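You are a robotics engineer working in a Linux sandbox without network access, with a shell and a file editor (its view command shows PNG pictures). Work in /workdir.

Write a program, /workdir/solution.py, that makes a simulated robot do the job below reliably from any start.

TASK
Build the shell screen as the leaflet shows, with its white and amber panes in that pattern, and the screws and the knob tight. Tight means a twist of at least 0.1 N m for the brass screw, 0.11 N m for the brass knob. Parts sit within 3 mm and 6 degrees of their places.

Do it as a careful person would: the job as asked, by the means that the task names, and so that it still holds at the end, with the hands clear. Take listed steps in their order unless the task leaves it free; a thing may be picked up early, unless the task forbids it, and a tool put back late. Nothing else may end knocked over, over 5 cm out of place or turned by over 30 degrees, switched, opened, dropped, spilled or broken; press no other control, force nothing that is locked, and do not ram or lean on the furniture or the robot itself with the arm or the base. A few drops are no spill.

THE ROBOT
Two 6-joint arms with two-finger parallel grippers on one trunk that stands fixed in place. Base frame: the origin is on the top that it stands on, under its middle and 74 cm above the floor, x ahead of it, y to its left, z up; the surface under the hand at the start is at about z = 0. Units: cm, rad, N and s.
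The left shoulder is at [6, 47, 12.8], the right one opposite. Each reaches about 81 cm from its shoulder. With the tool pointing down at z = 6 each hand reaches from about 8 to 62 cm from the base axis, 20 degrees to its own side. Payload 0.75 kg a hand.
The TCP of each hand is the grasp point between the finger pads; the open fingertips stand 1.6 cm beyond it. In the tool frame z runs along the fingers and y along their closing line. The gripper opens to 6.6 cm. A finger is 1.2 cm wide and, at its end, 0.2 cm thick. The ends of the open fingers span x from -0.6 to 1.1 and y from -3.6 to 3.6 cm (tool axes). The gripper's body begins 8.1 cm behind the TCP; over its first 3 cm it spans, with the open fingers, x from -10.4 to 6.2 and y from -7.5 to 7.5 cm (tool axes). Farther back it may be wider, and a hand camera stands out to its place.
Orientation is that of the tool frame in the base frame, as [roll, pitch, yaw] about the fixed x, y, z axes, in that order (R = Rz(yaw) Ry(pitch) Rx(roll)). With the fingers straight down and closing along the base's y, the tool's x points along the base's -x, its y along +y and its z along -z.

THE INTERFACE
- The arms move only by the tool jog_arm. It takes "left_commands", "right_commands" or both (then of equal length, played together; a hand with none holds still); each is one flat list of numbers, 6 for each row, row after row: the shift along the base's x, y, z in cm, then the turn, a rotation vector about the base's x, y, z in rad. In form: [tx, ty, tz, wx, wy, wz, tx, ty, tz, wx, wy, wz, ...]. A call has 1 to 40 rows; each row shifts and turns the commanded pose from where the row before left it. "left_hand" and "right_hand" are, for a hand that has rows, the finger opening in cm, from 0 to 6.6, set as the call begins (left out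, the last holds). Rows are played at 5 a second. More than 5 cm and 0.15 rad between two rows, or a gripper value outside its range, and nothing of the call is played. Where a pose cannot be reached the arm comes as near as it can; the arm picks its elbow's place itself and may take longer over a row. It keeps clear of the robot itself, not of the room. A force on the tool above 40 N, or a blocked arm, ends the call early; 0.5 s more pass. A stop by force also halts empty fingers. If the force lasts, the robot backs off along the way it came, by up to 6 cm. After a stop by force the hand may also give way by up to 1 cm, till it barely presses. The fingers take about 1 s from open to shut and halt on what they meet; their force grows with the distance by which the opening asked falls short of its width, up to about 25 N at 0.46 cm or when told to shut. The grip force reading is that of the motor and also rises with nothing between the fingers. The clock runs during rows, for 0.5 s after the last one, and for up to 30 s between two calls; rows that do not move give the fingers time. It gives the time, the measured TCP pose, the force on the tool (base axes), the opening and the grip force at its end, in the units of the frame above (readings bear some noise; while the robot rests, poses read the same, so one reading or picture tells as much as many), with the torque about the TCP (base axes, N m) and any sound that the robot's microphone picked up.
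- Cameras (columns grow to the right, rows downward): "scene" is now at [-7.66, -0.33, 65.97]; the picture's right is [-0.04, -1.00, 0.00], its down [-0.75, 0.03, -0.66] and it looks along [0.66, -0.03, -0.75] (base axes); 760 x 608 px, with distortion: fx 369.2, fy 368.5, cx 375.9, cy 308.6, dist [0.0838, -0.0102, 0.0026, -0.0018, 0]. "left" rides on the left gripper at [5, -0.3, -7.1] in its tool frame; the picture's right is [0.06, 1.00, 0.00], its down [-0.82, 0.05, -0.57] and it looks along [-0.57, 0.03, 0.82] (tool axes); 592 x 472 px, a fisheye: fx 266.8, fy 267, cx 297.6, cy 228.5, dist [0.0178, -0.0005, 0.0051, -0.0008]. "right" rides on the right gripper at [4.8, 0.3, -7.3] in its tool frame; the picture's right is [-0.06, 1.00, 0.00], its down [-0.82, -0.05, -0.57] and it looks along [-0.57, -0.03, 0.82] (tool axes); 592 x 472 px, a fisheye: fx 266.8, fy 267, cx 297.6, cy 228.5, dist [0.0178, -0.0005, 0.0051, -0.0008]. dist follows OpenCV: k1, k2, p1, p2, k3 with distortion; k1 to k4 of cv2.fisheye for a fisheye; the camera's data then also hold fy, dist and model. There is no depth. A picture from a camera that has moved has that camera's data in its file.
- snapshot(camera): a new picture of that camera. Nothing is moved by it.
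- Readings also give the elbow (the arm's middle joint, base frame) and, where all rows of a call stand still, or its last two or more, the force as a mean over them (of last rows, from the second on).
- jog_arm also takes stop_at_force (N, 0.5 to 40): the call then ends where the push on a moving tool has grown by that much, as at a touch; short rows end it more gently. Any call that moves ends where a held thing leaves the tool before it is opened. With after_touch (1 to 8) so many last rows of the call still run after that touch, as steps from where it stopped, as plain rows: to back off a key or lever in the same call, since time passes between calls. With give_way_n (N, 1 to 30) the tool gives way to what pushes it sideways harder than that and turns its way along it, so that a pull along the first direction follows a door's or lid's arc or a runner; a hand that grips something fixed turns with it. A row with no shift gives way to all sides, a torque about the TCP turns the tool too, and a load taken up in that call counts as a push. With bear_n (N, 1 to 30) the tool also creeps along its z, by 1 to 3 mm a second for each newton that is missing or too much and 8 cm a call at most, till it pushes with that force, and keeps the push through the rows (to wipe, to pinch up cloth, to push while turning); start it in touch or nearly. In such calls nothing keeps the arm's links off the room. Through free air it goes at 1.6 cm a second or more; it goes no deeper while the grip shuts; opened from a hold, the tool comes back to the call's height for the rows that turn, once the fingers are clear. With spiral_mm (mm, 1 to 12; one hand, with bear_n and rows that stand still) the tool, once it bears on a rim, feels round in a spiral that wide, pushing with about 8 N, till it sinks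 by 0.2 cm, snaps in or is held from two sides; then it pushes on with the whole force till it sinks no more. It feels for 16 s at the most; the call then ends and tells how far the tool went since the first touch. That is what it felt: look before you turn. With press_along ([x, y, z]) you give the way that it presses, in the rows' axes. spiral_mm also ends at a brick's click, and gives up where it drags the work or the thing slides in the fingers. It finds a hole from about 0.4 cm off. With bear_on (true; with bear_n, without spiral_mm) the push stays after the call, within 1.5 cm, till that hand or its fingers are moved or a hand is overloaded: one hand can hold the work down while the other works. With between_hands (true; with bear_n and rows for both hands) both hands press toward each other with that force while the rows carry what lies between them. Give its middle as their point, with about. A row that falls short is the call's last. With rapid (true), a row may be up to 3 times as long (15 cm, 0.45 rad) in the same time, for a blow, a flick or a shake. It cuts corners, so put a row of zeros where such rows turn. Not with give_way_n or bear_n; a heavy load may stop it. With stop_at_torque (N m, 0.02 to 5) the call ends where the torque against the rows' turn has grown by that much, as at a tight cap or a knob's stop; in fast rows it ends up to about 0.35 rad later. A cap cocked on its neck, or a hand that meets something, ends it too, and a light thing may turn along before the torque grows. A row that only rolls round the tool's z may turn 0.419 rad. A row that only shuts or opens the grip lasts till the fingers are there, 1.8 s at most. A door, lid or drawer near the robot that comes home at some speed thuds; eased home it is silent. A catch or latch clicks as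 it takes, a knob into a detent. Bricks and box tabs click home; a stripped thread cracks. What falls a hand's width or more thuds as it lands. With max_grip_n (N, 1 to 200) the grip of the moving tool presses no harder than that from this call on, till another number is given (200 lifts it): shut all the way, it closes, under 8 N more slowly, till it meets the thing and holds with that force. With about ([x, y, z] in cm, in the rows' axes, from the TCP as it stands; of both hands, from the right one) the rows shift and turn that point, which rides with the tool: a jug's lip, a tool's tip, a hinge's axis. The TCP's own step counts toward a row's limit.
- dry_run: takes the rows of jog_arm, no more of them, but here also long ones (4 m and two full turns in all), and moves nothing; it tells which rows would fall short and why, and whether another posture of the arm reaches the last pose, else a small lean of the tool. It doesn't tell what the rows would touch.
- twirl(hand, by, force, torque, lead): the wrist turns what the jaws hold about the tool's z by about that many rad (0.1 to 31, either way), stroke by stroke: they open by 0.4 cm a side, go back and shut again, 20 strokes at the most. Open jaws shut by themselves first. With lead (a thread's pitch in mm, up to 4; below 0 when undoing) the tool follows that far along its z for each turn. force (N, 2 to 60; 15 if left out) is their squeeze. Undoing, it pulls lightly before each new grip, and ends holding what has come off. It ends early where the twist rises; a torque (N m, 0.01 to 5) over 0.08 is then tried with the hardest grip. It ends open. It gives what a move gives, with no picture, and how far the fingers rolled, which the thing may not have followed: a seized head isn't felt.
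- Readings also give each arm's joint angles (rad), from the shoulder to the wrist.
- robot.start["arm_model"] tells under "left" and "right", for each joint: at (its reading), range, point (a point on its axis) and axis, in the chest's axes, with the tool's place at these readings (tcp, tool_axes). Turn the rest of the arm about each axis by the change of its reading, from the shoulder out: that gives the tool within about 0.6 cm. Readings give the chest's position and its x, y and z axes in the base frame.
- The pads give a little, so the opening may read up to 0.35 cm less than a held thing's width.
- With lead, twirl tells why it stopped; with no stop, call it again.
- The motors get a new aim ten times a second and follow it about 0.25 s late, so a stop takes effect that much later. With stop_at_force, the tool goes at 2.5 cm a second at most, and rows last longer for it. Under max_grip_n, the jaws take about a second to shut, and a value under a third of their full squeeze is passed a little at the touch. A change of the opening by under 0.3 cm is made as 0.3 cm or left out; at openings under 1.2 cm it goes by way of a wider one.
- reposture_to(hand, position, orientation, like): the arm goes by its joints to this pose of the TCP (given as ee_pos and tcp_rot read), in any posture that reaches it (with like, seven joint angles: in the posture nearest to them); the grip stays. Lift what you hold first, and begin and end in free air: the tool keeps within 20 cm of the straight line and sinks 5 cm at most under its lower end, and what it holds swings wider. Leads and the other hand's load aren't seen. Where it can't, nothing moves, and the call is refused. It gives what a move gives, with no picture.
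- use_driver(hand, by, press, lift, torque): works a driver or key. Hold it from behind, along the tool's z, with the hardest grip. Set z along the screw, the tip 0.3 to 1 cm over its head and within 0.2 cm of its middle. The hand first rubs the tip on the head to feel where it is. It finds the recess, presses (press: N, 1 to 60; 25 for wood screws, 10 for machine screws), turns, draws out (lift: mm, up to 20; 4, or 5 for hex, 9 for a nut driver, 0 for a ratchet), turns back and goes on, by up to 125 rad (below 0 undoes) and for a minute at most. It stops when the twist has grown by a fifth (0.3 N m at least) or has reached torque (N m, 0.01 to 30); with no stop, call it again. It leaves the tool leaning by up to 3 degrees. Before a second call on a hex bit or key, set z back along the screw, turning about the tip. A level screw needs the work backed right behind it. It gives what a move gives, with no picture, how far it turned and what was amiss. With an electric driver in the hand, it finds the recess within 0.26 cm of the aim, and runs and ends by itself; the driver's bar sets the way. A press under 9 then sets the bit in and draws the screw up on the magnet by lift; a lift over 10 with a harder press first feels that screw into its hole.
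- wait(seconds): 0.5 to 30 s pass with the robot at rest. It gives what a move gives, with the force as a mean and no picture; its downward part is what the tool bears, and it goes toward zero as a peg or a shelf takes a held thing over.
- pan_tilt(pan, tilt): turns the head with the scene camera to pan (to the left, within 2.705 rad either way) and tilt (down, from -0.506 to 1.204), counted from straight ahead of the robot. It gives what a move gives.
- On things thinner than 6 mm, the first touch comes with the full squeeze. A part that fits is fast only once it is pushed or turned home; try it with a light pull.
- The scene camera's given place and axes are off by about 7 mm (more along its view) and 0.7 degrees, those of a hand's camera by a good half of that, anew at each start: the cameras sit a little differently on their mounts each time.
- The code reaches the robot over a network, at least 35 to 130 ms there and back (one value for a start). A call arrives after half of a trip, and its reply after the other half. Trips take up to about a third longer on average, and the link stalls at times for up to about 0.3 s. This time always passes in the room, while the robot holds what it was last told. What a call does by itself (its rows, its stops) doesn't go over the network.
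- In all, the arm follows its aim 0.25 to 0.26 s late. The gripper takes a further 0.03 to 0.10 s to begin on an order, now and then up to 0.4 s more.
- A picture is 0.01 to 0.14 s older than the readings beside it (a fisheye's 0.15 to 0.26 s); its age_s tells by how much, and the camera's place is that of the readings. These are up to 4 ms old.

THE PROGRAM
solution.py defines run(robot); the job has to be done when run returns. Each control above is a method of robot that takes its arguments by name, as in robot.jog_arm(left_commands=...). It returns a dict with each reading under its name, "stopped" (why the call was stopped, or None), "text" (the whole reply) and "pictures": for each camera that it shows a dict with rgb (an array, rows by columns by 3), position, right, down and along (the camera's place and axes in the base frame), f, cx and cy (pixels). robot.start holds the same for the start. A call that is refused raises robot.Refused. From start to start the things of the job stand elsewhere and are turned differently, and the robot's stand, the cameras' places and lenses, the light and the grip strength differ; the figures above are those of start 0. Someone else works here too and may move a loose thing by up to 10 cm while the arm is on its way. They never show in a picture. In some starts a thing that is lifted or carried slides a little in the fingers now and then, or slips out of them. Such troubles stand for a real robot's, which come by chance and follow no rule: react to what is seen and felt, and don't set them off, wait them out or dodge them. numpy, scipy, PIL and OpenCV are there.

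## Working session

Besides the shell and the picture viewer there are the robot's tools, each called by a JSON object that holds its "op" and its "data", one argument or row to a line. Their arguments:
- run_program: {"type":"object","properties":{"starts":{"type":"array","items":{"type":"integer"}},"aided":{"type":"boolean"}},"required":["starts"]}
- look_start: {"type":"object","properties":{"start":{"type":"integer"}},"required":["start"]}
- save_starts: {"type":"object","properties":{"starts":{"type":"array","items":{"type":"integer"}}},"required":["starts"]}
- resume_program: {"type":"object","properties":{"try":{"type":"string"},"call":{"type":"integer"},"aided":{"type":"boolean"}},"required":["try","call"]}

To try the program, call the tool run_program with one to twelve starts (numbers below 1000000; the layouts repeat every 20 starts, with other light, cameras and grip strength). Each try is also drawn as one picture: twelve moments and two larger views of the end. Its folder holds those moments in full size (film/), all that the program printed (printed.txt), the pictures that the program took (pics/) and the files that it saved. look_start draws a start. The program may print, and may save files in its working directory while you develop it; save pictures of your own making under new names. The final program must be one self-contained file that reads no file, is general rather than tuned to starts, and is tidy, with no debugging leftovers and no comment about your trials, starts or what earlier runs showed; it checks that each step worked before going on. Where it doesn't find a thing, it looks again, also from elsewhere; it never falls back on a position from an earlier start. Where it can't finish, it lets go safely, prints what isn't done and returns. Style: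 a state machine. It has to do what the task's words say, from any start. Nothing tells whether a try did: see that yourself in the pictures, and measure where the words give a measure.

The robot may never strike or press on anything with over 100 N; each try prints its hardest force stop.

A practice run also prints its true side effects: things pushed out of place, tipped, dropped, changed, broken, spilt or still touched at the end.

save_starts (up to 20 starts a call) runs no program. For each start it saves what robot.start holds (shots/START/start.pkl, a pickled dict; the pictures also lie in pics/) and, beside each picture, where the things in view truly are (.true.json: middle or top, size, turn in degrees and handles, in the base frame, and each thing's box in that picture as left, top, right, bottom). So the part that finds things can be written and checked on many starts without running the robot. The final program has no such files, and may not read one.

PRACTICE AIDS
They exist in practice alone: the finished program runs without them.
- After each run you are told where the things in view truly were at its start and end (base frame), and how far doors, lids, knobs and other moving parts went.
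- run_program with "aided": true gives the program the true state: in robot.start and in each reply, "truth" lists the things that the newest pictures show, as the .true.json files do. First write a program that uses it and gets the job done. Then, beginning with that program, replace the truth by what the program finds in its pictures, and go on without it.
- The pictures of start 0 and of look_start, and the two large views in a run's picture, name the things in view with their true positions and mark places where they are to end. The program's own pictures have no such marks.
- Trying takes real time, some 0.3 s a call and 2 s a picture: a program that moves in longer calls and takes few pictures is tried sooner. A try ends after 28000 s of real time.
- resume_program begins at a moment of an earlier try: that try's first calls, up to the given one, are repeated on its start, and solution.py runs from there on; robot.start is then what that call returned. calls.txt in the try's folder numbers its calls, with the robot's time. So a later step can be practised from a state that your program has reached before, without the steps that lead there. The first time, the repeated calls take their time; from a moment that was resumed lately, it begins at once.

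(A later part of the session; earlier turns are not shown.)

View /workdir/tmp/a.png

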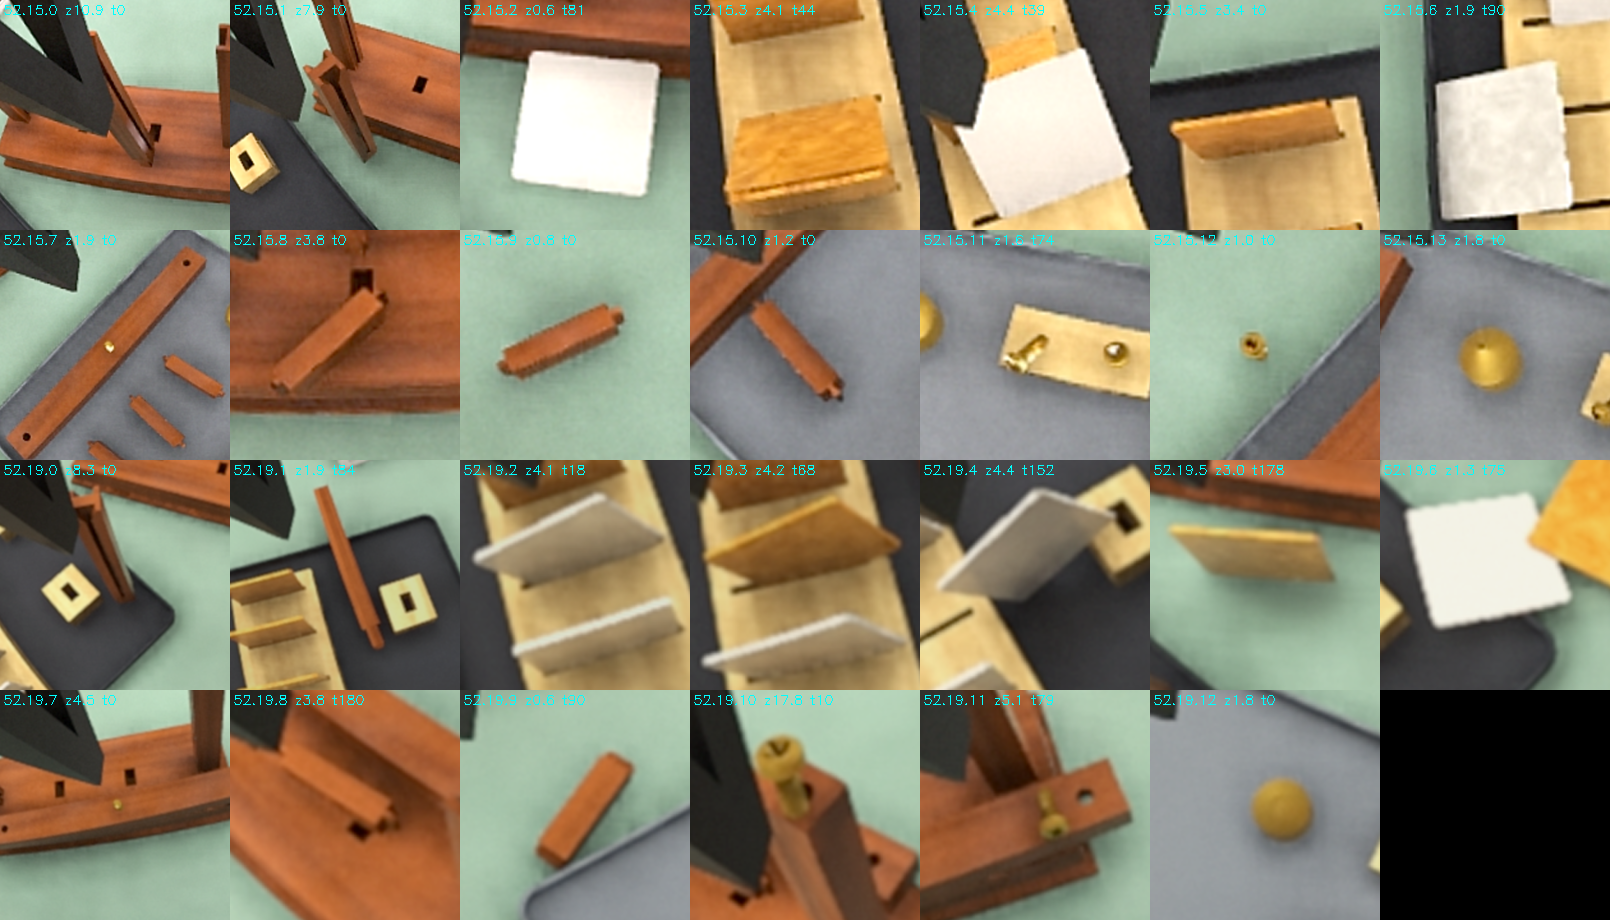

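```bash
cd /workdir; ls; wc -l src/*.py
```

```text
build.py
pics
runs
shots
solution.py
src
start0
tmp
   224 src/a_base.py
   269 src/b_vision.py
   347 src/c_arm.py
   950 src/d_job.py
    83 src/dev.py
    25 src/t_search.py
    24 src/t_tow.py
    38 src/x1.py
    21 src/x10.py
    17 src/x11.py
    14 src/x12.py
    65 src/x13.py
    57 src/x2.py
    55 src/x3.py
    27 src/x4.py
    96 src/x5.py
     4 src/x6.py
    14 src/x7.py
    14 src/x8.py
    40 src/x9.py
  2384 total
```

```bash
cd /workdir; cat src/a_base.py
```

```text
"""Builds the shell screen: posts, lower panes, cross bars, upper panes, rail, screws, knob.

The head camera finds each thing roughly. The hand cameras then fit its edges to a model, both
where it lies and in the fingers. Sightings of the frame keep the arms calibrated. A state machine
(class Job) takes the parts through the leaflet's order and checks each step. A part that was moved
or has fallen is searched for, picked up as it lies and, if need be, set upright in the other hand.

Units are cm and rad. A pose is a 4 x 4 matrix, in the base frame unless said otherwise.
"""
import itertools
from collections import namedtuple
from enum import Enum

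import cv2
import numpy as np
from scipy.linalg import block_diag
from scipy.spatial import ConvexHull
from scipy.spatial.transform import Rotation


class Trouble(Exception):
    """A step did not work out."""


# ---------------------------------------------------------------------------------------------
# Rigid motions
# ---------------------------------------------------------------------------------------------

def twist(six):
    """The pose for a shift and a rotation vector."""
    matrix = np.eye(4)
    matrix[:3, 3] = six[:3]
    matrix[:3, :3] = Rotation.from_rotvec(six[3:]).as_matrix()
    return matrix


def untwist(matrix):
    return np.r_[matrix[:3, 3], Rotation.from_matrix(matrix[:3, :3]).as_rotvec()]


def pose(x=0.0, y=0.0, z=0.0, yaw=0.0):
    return twist([x, y, z, 0, 0, yaw])


def inverse(matrix):
    return np.linalg.inv(matrix)


def carry(matrix, points):
    return np.asarray(points) @ matrix[:3, :3].T + matrix[:3, 3]


def adjoint(matrix):
    """Maps a small twist in a pose's own axes to the same motion in its parent's axes."""
    turn = matrix[:3, :3]
    return np.block([[turn, np.cross(matrix[:3, 3], turn.T).T], [np.zeros((3, 3)), turn]])


def gap(goal, start):
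    """The shift and the turn, in base axes, that lead from one pose to another."""
    turn = Rotation.from_matrix(goal[:3, :3] @ start[:3, :3].T)
    return np.r_[goal[:3, 3] - start[:3, 3], turn.as_rotvec()]


def nudged(matrix, six):
    """A pose after a shift and a turn in base axes."""
    return pose(*matrix[:3, 3]) @ twist(six) @ pose(*-matrix[:3, 3]) @ matrix


def heading(matrix):
    return np.arctan2(matrix[1, 0], matrix[0, 0])


def wrap(angle):
    return (angle + np.pi) % (2 * np.pi) - np.pi


def direction(angle):
    return np.array([np.cos(angle), np.sin(angle)])


def spread(*sigmas):
    return np.diag(np.square(sigmas))


def raised(matrix, height):
    return pose(z=height) @ matrix


HALF_TURN = pose(yaw=np.pi)
DOWNWARD = twist([0, 0, 0, 0, np.pi, 0])


def hand(x=0.0, y=0.0, z=0.0, yaw=0.0, tilt=0.0):
    """A tool pose with the fingers down. The camera looks towards yaw; tilt swings them that way."""
    return pose(x, y, z, yaw) @ twist([0, 0, 0, 0, -tilt, 0]) @ DOWNWARD


# ---------------------------------------------------------------------------------------------
# Models of the things, as convex pieces. The origin is under the middle, x runs lengthwise.
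# ---------------------------------------------------------------------------------------------

NOTHING, WOOD, HOLE, BRASS, WHITE, AMBER, PINE, BLACK, STEEL, HANDLE, TABLE, SHADE = range(12)

TRAY_FLOOR = 0.4
BASE_TOP = 2.91
POST_TOP = 16.8
POST_LENGTH = 15.7
TENON = 1.81
BAY = 6.74
END_POST = 10.4
SCREW_HOLE = 10.58
BAR_HEIGHT = 1.55
RAIL_HEIGHT = 1.68
STUD_TOP = 2.85
SHANK = 1.56
SCREW_HEAD = 0.47


def box(x0, x1, y0, y1, z0, z1, material=WOOD):
    return np.array(list(itertools.product((x0, x1), (y0, y1), (z0, z1))), float), material


def slab(half_x, half_y, z0, z1, material=WOOD):
    return box(-half_x, half_x, -half_y, half_y, z0, z1, material)


def rod(x, profile, material):
    """An upright round piece; the profile lists radius and height."""
    angles = np.arange(20) * np.pi / 10
    return np.array([(x + r * np.cos(a), r * np.sin(a), z) for r, z in profile for a in angles]), material


def cheeks(x0, x1, z0, z1):
    """The two walls of a groove with its flared mouth."""
    outline = ((0.8, z0), (0.16, z0), (0.16, z1 - 1.0), (0.54, z1), (0.8, z1))
    return [(np.array([(x, side * y, z) for x in (x0, x1) for y, z in outline]), WOOD) for side in (1, -1)]


def moved(pieces, matrix):
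    return [(carry(matrix, corners), material) for corners, material in pieces]


def both_ends(pieces):
    return pieces + moved(pieces, HALF_TURN)


def pane(material):
    outline = ((2.8, 0.0), (3.0, 0.2), (3.0, 5.8), (2.8, 6.0))
    return [(np.array([(s * x, y, z) for s in (1, -1) for y in (-0.125, 0.125) for x, z in outline]), material)]


FRAME = [slab(12.14, 4.4, 0.79, BASE_TOP), slab(12.5, 5.0, 0.22, 0.79)] + both_ends(
    [box(9.82, 11.41, -0.8, 0.8, BASE_TOP, POST_TOP), *cheeks(9.36, 9.82, BASE_TOP, POST_TOP),
     box(2.89, 3.85, -0.82, 0.82, BASE_TOP - 0.01, BASE_TOP + 0.002, HOLE),
     rod(SCREW_HOLE, [(0.315, POST_TOP - 0.01), (0.315, POST_TOP + 0.002)], HOLE)])
POST = [slab(0.3, 0.8, TENON, POST_LENGTH), slab(0.44, 0.76, 0.1, TENON)] + both_ends(
    cheeks(0.3, 0.74, TENON, POST_LENGTH))
BAR = [slab(2.5, 0.575, 0, BAR_HEIGHT)] + both_ends([box(2.5, 2.98, -0.125, 0.125, 0, BAR_HEIGHT)])
RAIL = [slab(12.05, 1.256, 0, RAIL_HEIGHT), rod(0, [(0.28, RAIL_HEIGHT), (0.28, STUD_TOP)], BRASS)] + both_ends(
    [rod(SCREW_HOLE, [(0.34, RAIL_HEIGHT - 0.01), (0.34, RAIL_HEIGHT + 0.002)], HOLE)])
SCREW = [rod(0, [(0.3, 0), (0.3, SHANK)], BRASS), rod(0, [(0.54, SHANK), (0.54, 1.93), (0.4, 2.03)], BRASS)]
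KNOB = [rod(0, [(1.31, 0), (1.31, 1.5), (1.22, 1.75), (1.08, 1.92), (0.1, 2.8)], BRASS)]
SHAFT = [rod(0, [(0.14, 0), (0.265, 0.3), (0.265, 1.4)], BLACK), rod(0, [(0.28, 1.4), (0.28, 4.25)], STEEL)]
DRIVER = SHAFT + [rod(0, [(1.28, 4.25), (1.41, 4.5), (1.32, 5.4)], BRASS),
                  rod(0, [(1.32, 5.4), (1.69, 6.43), (1.74, 8.67)], BLACK),
                  rod(0, [(1.74, 8.67), (1.41, 9.15), (0.7, 9.5)], BRASS)]

# One finger in the tool frame, y counted from its pad: its outline as the hand camera sees it,
# and hulls of all that it hides.
FINGER_OUTLINE = np.array([(1.66, 1.84, -2.47), (1.19, 0.79, -0.07), (0.89, 0.02, 1.53),
                           (-0.11, -0.01, 1.45), (-2.1, 0.55, -3.95)])
FINGER_HULLS = [np.r_[FINGER_OUTLINE, [(-2.35, 0.65, -5.0), (1.9, 2.4, -4.5)]],
                np.array([(1.85 + 0.85 * np.cos(a), y, -5.05 + 0.85 * np.sin(a))
                          for a in np.arange(12) * np.pi / 6 for y in (0.75, 3.1)]
                         + list(itertools.product((-1.9, 2.2), (0.77, 3.1), (-5.7, -7.5))))]
FINGERTIP = 1.55


class Shape:
    """Convex pieces with points strewn along their edges. Cover hides edges but offers none."""

    SPACING = 0.08

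    def __init__(self, pieces, cover=()):
        self.pieces = pieces
        self.solids = []
        for corners, material in [*pieces, *cover]:
            planes = ConvexHull(corners).equations
            self.solids.append((planes[np.unique(planes.round(5), axis=0, return_index=True)[1]], material))
        strewn = [edge for corners, _ in pieces for edge in self._edges(corners)]
        self.points, self.tangents, self.faces = map(np.concatenate, zip(*strewn))

    def _edges(self, corners):
        hull = ConvexHull(corners)
        normals = hull.equations[:, :3]
        for i, neighbours in enumerate(hull.neighbors):
            for j in neighbours[neighbours > i]:
                a, b = corners[np.intersect1d(hull.simplices[i], hull.simplices[j])]
                length = np.linalg.norm(b - a)
                if normals[i] @ normals[j] < 0.9999 and length > 0.05:
                    count = max(1, round(length / self.SPACING))
                    yield (a + np.outer((np.arange(count) + 0.5) / count, b - a),
                           np.tile((b - a) / length, (count, 1)), np.tile(normals[[i, j]], (count, 1, 1)))


def cast(origin, rays, bodies):
    """What each ray meets first among bodies (shape, pose): distance, material and normal."""
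    count = len(rays)
    distance, materials, normals = np.full(count, 1e3), np.full(count, NOTHING), np.zeros((count, 3))
    for shape, place in bodies:
        start, ways = carry(inverse(place), origin), rays @ place[:3, :3]
        for planes, material in shape.solids:
            slope = ways @ planes[:, :3].T
            slope[np.abs(slope) < 1e-9] = 1e-9
            crossing = -(planes[:, :3] @ start + planes[:, 3]) / slope
            entries = np.where(slope < 0, crossing, -np.inf)
            entry = entries.max(1)
            hit = (entry > 0) & (entry < np.where(slope > 0, crossing, np.inf).min(1)) & (entry < distance - 1e-6)
            distance[hit], materials[hit] = entry[hit], material
            normals[hit] = planes[entries[hit].argmax(1), :3] @ place[:3, :3].T
    return distance, materials, normals
```

```bash
cd /workdir; cat src/b_vision.py
```

```text
# ---------------------------------------------------------------------------------------------
# Vision
# ---------------------------------------------------------------------------------------------

TABLE_COLOUR = np.array([150, 183, 153], np.float32)

Outline = namedtuple("Outline", "points tangents normals materials upness free")
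Fit = namedtuple("Fit", "pose covariance score")
Footprint = namedtuple("Footprint", "length width height material")


def above(value, threshold, softness):
    return 0.5 + 0.5 * np.tanh((value - threshold) / (2 * softness))


def likeness(rgb, material):
    """How much colours look like a material, from 0 to 1."""
    r, g, b = np.moveaxis(rgb, -1, 0)
    red, yellow = (r - g) / (r + g + 16), (g - b) / (g + b + 16)
    if material == WOOD:
        return above(red, 0.19, 0.035)
    if material == PINE:
        return above(red, 0.015, 0.012) * above(0.19, red, 0.02) * above(yellow, 0.12, 0.03) * above(g, 55, 10)
    if material == BRASS:
        return above(yellow, 0.27, 0.04) * above(0.26, red, 0.03)
    if material == AMBER:
        return above(yellow, 0.33, 0.04) * above(0.32, red, 0.03)
    if material == WHITE:
        return above(0.16, yellow, 0.025) * above(red, -0.04, 0.015) * above(g, 85, 12)
    if material == BLACK:
        return above(75, rgb.max(-1), 10) * above(0.25, np.abs(red), 0.04)
    if material == TABLE:
        return above(-0.05, red, 0.01)
    if material == HANDLE:
        return np.maximum(likeness(rgb, BRASS), likeness(rgb, BLACK))
    return np.ones_like(r)


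def sample(image, pixels):
    """An image's values at fractional pixels."""
    flat = pixels.reshape(-1, 2).astype(np.float32)
    rows = np.r_[flat, np.zeros((-len(flat) % 1024, 2), np.float32)].reshape(-1, 1024, 2)
    values = cv2.remap(image, rows, None, cv2.INTER_LINEAR, borderMode=cv2.BORDER_REPLICATE)
    return values.reshape((-1,) + image.shape[2:])[:len(flat)].reshape(pixels.shape[:-1] + image.shape[2:])


def camera_pose(picture):
    matrix = pose(*picture["position"])
    matrix[:3, :3] = Rotation.from_matrix(np.c_[picture["right"], picture["down"], picture["along"]]).as_matrix()
    return matrix


class View:
    """A picture, balanced on the table's colour, with its lens and its camera's pose."""

    IMAGE_CIRCLE = 292

    def __init__(self, picture, camera):
        self.camera = camera
        self.fisheye = picture["model"] == "fisheye"
        self.focal = np.array([picture["f"], picture["fy"]])
        self.centre = np.array([picture["cx"], picture["cy"]])
        self.distortion = np.array(picture["dist"], float)
        self.rgb = picture["rgb"].astype(np.float32)
        r, g, b = np.moveaxis(self.rgb, -1, 0)
        table = (g > 1.06 * r) & (g < 1.7 * r) & (g > b) & (g > 70)
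        if table.mean() > 0.005:
            self.rgb *= TABLE_COLOUR / np.median(self.rgb[table], 0)
        self.hidden = np.pad(np.zeros(np.subtract(r.shape, 12), np.uint8), 6, constant_values=1)
        if self.fisheye:
            rows, columns = np.indices(r.shape)
            self.hidden[np.hypot(columns - self.centre[0], rows - self.centre[1]) > self.IMAGE_CIRCLE] = 1

    def _bend(self, x, y):
        """The lens's distortion of ideal image coordinates."""
        k, r2 = self.distortion, x * x + y * y
        if self.fisheye:
            scale = 1 + r2 * (k[0] + r2 * (k[1] + r2 * (k[2] + r2 * k[3])))
            return np.stack([x * scale, y * scale], -1)
        scale = 1 + r2 * (k[0] + r2 * (k[1] + r2 * k[4]))
        return np.stack([x * scale + 2 * k[2] * x * y + k[3] * (r2 + 2 * x * x),
                         y * scale + 2 * k[3] * x * y + k[2] * (r2 + 2 * y * y)], -1)

    def project(self, points):
        x, y, z = np.moveaxis(carry(inverse(self.camera), points), -1, 0)
        radius = np.hypot(x, y) + 1e-9
        scale = (np.minimum(np.arctan2(radius, z), 1.6) / radius if self.fisheye
                 else 1 / np.maximum(z, radius / 2))
        return self.centre + self.focal * self._bend(x * scale, y * scale)

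    def rays(self, pixels):
        wanted = (pixels - self.centre) / self.focal
        ideal = wanted.copy()
        for _ in range(10):
            ideal += wanted - self._bend(ideal[..., 0], ideal[..., 1])
        radius = np.linalg.norm(ideal, axis=-1, keepdims=True) + 1e-9
        angle = radius if self.fisheye else np.arctan(radius)
        return np.concatenate([ideal / radius * np.sin(angle), np.cos(angle)], -1) @ self.camera[:3, :3].T

    def hide(self, corners, margin=3):
        """Leaves out what lies behind a convex body."""
        shares = np.linspace(0, 1, 6)[:, None, None, None]
        pixels = self.project((corners[:, None] * shares + corners * (1 - shares)).reshape(-1, 3))
        hull = cv2.convexHull(pixels.round().astype(np.int32))
        cv2.fillConvexPoly(self.hidden, hull, 1)
        cv2.polylines(self.hidden, [hull], True, 1, 2 * margin + 1)

    def shows(self, pixels):
        return sample(self.hidden, pixels) == 0

    def across(self, place, points, tangents):
        """Where edge points appear, and the normals of their edges there."""
        pixels = self.project(carry(place, points))
        along = self.project(carry(place, points + 0.01 * tangents)) - pixels
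        return pixels, along[:, ::-1] * [-1, 1] / (np.linalg.norm(along, axis=1, keepdims=True) + 1e-12)

    def sensitivity(self, place, points, normals):
        """How far edge points move across their edges for each part of a twist of the pose."""
        points_here = carry(place, points)
        pixels = self.project(points_here)
        shift = np.stack([((self.project(points_here + 1e-3 * axis) - pixels) * normals).sum(1) / 1e-3
                          for axis in place[:3, :3].T], -1)
        return np.c_[shift, np.cross(points, shift)]


def outline(view, shape, place, others=(), spacing=2.5):
    """The edge points of a shape that a view shows, with what lies on their two sides."""
    eye = view.camera[:3, 3]
    facing = np.einsum("nij,nj->ni", shape.faces, carry(inverse(place), eye) - shape.points) > 0
    smooth = (shape.faces[:, 0] * shape.faces[:, 1]).sum(1) > 0.8
    pixels, normals = view.across(place, shape.points, shape.tangents)
    index = np.flatnonzero(facing.any(1) & ~(smooth & facing.all(1)))
    steps = np.minimum(np.linalg.norm(np.diff(pixels[index], axis=0, prepend=0), axis=1), spacing)
    index = index[(np.diff(np.cumsum(steps) // spacing, prepend=-1) > 0)]
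    index = index[view.shows(pixels[index])]
    probes = pixels[index] + np.array([-0.05, 0.05, -2, 2])[:, None, None] * normals[index]
    depth, materials, faces = (np.reshape(a, (4, len(index)) + a.shape[1:])
                               for a in cast(eye, view.rays(probes.reshape(-1, 2)), [(shape, place), *others]))

    def alike(a, b):
        return (materials[a] == materials[b]) & ((materials[a] == NOTHING) | ((faces[a] * faces[b]).sum(1) > 0.8))

    beyond = depth[:2] - np.linalg.norm(carry(place, shape.points[index]) - eye, axis=1)
    keep = (np.abs(beyond.min(0)) < 0.08) & (~alike(0, 1) | (beyond.max(0) > 1.0))
    return Outline(shape.points[index][keep], shape.tangents[index][keep], normals[index][keep],
                   materials[:2].T[keep], faces[:2, :, 2].T[keep], (alike(0, 2) & alike(1, 3))[keep])


def silhouettes(view, edges, materials):
    """For each material: its likeness map, the edge points that bound it, and their outward normals."""
    for material in materials:
        inside = edges.materials == material
        bounds = inside.sum(1) == 1
        if bounds.any():
            outward = edges.normals[bounds] * np.where(inside[bounds, :1], 1, -1)
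            yield likeness(view.rgb, material), edges.points[bounds], outward


def align_colours(view, groups, guess, covariance):
    """The pose, among random ones about a guess, whose silhouettes suit the colours best."""
    random = np.random.default_rng(0)
    count = sum(len(points) for _, points, _ in groups)
    slopes = np.concatenate([view.sensitivity(guess, points, outward) for _, points, outward in groups])
    prior = np.linalg.inv(covariance)
    tries = np.r_[np.zeros((1, 6)), random.multivariate_normal(np.zeros(6), covariance, 2000)]
    for blur in (5, 3, 2, 1.3):
        turns = Rotation.from_rotvec(tries[:, 3:]).as_matrix().transpose(0, 2, 1)
        scores = -0.004 * np.einsum("ki,ij,kj->k", tries, prior, tries)
        for image, points, outward in groups:
            soft = cv2.GaussianBlur(image, (0, 0), 0.6 * blur)
            pixels = view.project(carry(guess, points @ turns + tries[:, None, :3]))
            inside, outside = sample(soft, pixels - blur * outward), sample(soft, pixels + blur * outward)
            scores += (inside * (1 - outside)).sum(1) / count
        best = tries[np.argsort(-scores)[:24]]
        scatter = np.linalg.inv(4 * prior + slopes.T @ slopes / count / (0.45 * blur) ** 2)
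        tries = np.r_[best, np.repeat(best, 30, 0) + random.multivariate_normal(np.zeros(6), scatter, 720)]
    return guess @ twist(best[0])


def measure_edges(view, edges, place, reach):
    """The picture's edge nearest to each model edge: its pixel, its normal and its quality."""
    pixels, normals = view.across(place, edges.points, edges.tangents)
    offsets = np.arange(-reach - 2, reach + 2.01, 0.5)
    line = pixels[:, None] + offsets[:, None] * normals[:, None]
    colours = np.mean([sample(view.rgb, line + k * normals[:, None, ::-1] * [1, -1]) for k in (-1, 0, 1)], 0)
    sides, offsets = (colours[:, :-8], colours[:, 8:]), offsets[4:-4]
    contrast = np.linalg.norm(colours[:, 6:-2] - colours[:, 2:-6], axis=2)
    quality = contrast / (contrast + 20)
    for side in (0, 1):
        for material in set(edges.materials[:, side]) - {NOTHING, HOLE}:
            here = edges.materials[:, side] == material
            quality[here] *= 0.15 + 0.85 * likeness(sides[side][here], material)
            here &= edges.materials[:, 1 - side] == NOTHING
            quality[here] *= 1 - 0.7 * likeness(sides[1 - side][here], material)
    light = np.where(edges.materials == HOLE, -2, edges.upness)
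    shaded = (edges.materials[:, 0] == edges.materials[:, 1]) | (edges.materials == HOLE).any(1)
    brighter = (shaded * (light[:, 1] - light[:, 0]))[:, None]
    quality *= (np.abs(brighter) < 0.5) | ((sides[1] - sides[0]).sum(2) * brighter > 0)
    peaks = quality[:, 1:-1] * (contrast[:, 1:-1] >= contrast[:, :-2]) * (contrast[:, 1:-1] > contrast[:, 2:])
    best = (peaks * np.exp(-(offsets[1:-1] / reach) ** 2)).argmax(1)
    rows = np.arange(len(best))
    left, middle, right = (contrast[rows, best + k] for k in range(3))
    found = offsets[best + 1] + 0.25 * np.clip((left - right) / np.minimum(left - 2 * middle + right, -1e-6), -1, 1)
    return pixels + found[:, None] * normals, normals, peaks[rows, best]


def align_edges(view, edges, place, guess, covariance):
    """Refines a pose until its edges lie on the picture's. The score is the share that does."""
    prior = np.linalg.inv(covariance)
    for reach in (4, 3, 2):
        targets, normals, quality = measure_edges(view, edges, place, reach)
        for _ in range(4):
            slopes = view.sensitivity(place, edges.points, normals)
            misses = ((targets - view.project(carry(place, edges.points))) * normals).sum(1)
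            weights = quality * np.where(edges.free, 1, 0.3) / (1 + (misses / (0.3 * reach)) ** 2)
            information = prior + slopes.T @ (slopes * weights[:, None])
            pull = slopes.T @ (weights * misses) - prior @ untwist(inverse(guess) @ place)
            place = place @ twist(np.linalg.solve(information, pull))
    telling = np.where(edges.materials[:, 0] != edges.materials[:, 1], 1, 0.2)
    score = np.average((np.abs(misses) < 1) * np.minimum(quality / 0.3, 1), weights=telling)
    return Fit(place, np.linalg.inv(information), score)


def fit(view, shape, guess, covariance, others=()):
    """Fits a shape to a view. The covariance is that of a twist in the guess's own axes."""
    materials = {material for _, material in shape.pieces} - {HOLE}
    groups = list(silhouettes(view, outline(view, shape, guess, others, spacing=5), materials))
    if sum(len(points) for _, points, _ in groups) < 5:
        return Fit(guess, covariance, 0.0)
    starts = (align_colours(view, groups, guess, covariance), guess)
    outlines = [(outline(view, shape, start, others), start) for start in starts]
    fits = [align_edges(view, edges, start, guess, covariance) for edges, start in outlines if len(edges.points) >= 10]

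    def merit(found):
        off = untwist(inverse(guess) @ found.pose)
        return found.score - 0.01 * off @ np.linalg.solve(covariance, off)

    return max(fits, key=merit, default=Fit(guess, covariance, 0.0))


def best_fit(view, shape, guesses, covariance, others=()):
    return max((fit(view, shape, guess, covariance, others) for guess in guesses), key=lambda each: each.score)


def scan(view, footprint, floor, area, count):
    """Poses in an area (x0, x1, y0, y1) where a low block may stand, the likeliest first."""
    cell = 0.25
    length, width, height, material = footprint
    x, y = np.meshgrid(np.arange(area[0], area[1], cell), np.arange(area[2], area[3], cell))
    pixels = view.project(np.stack([x, y, np.full_like(x, floor + 0.6 * height)], -1))
    plan = sample(likeness(view.rgb, material), pixels) * view.shows(pixels)
    margin = 0.3 + 0.45 * height
    radius = np.ceil((np.hypot(length, width) / 2 + margin + 1.5) / cell)
    kx, ky = np.meshgrid(*[np.arange(-radius, radius + 1) * cell] * 2)
    yaws, scores = np.radians(np.arange(-90, 90, 4)), []
    for yaw in yaws:
        outside = np.maximum(np.abs(kx * np.cos(yaw) + ky * np.sin(yaw)) - length / 2,
                             np.abs(ky * np.cos(yaw) - kx * np.sin(yaw)) - width / 2)
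        body, ring = above(0, outside, 0.1), above(outside, margin, 0.1) * above(margin + 0.8, outside, 0.1)
        scores.append(cv2.filter2D(plan, -1, body / body.sum() - 1.5 * ring / ring.sum()))
    best, turns = np.max(scores, 0), yaws[np.argmax(scores, 0)]
    found = []
    while len(found) < count and best.max() > 0.15:
        peak = np.unravel_index(best.argmax(), best.shape)
        found.append(pose(x[peak], y[peak], floor, turns[peak]))
        best[np.hypot(x - x[peak], y - y[peak]) < max(length, width) / 2 + 0.5] = 0
    return found
```

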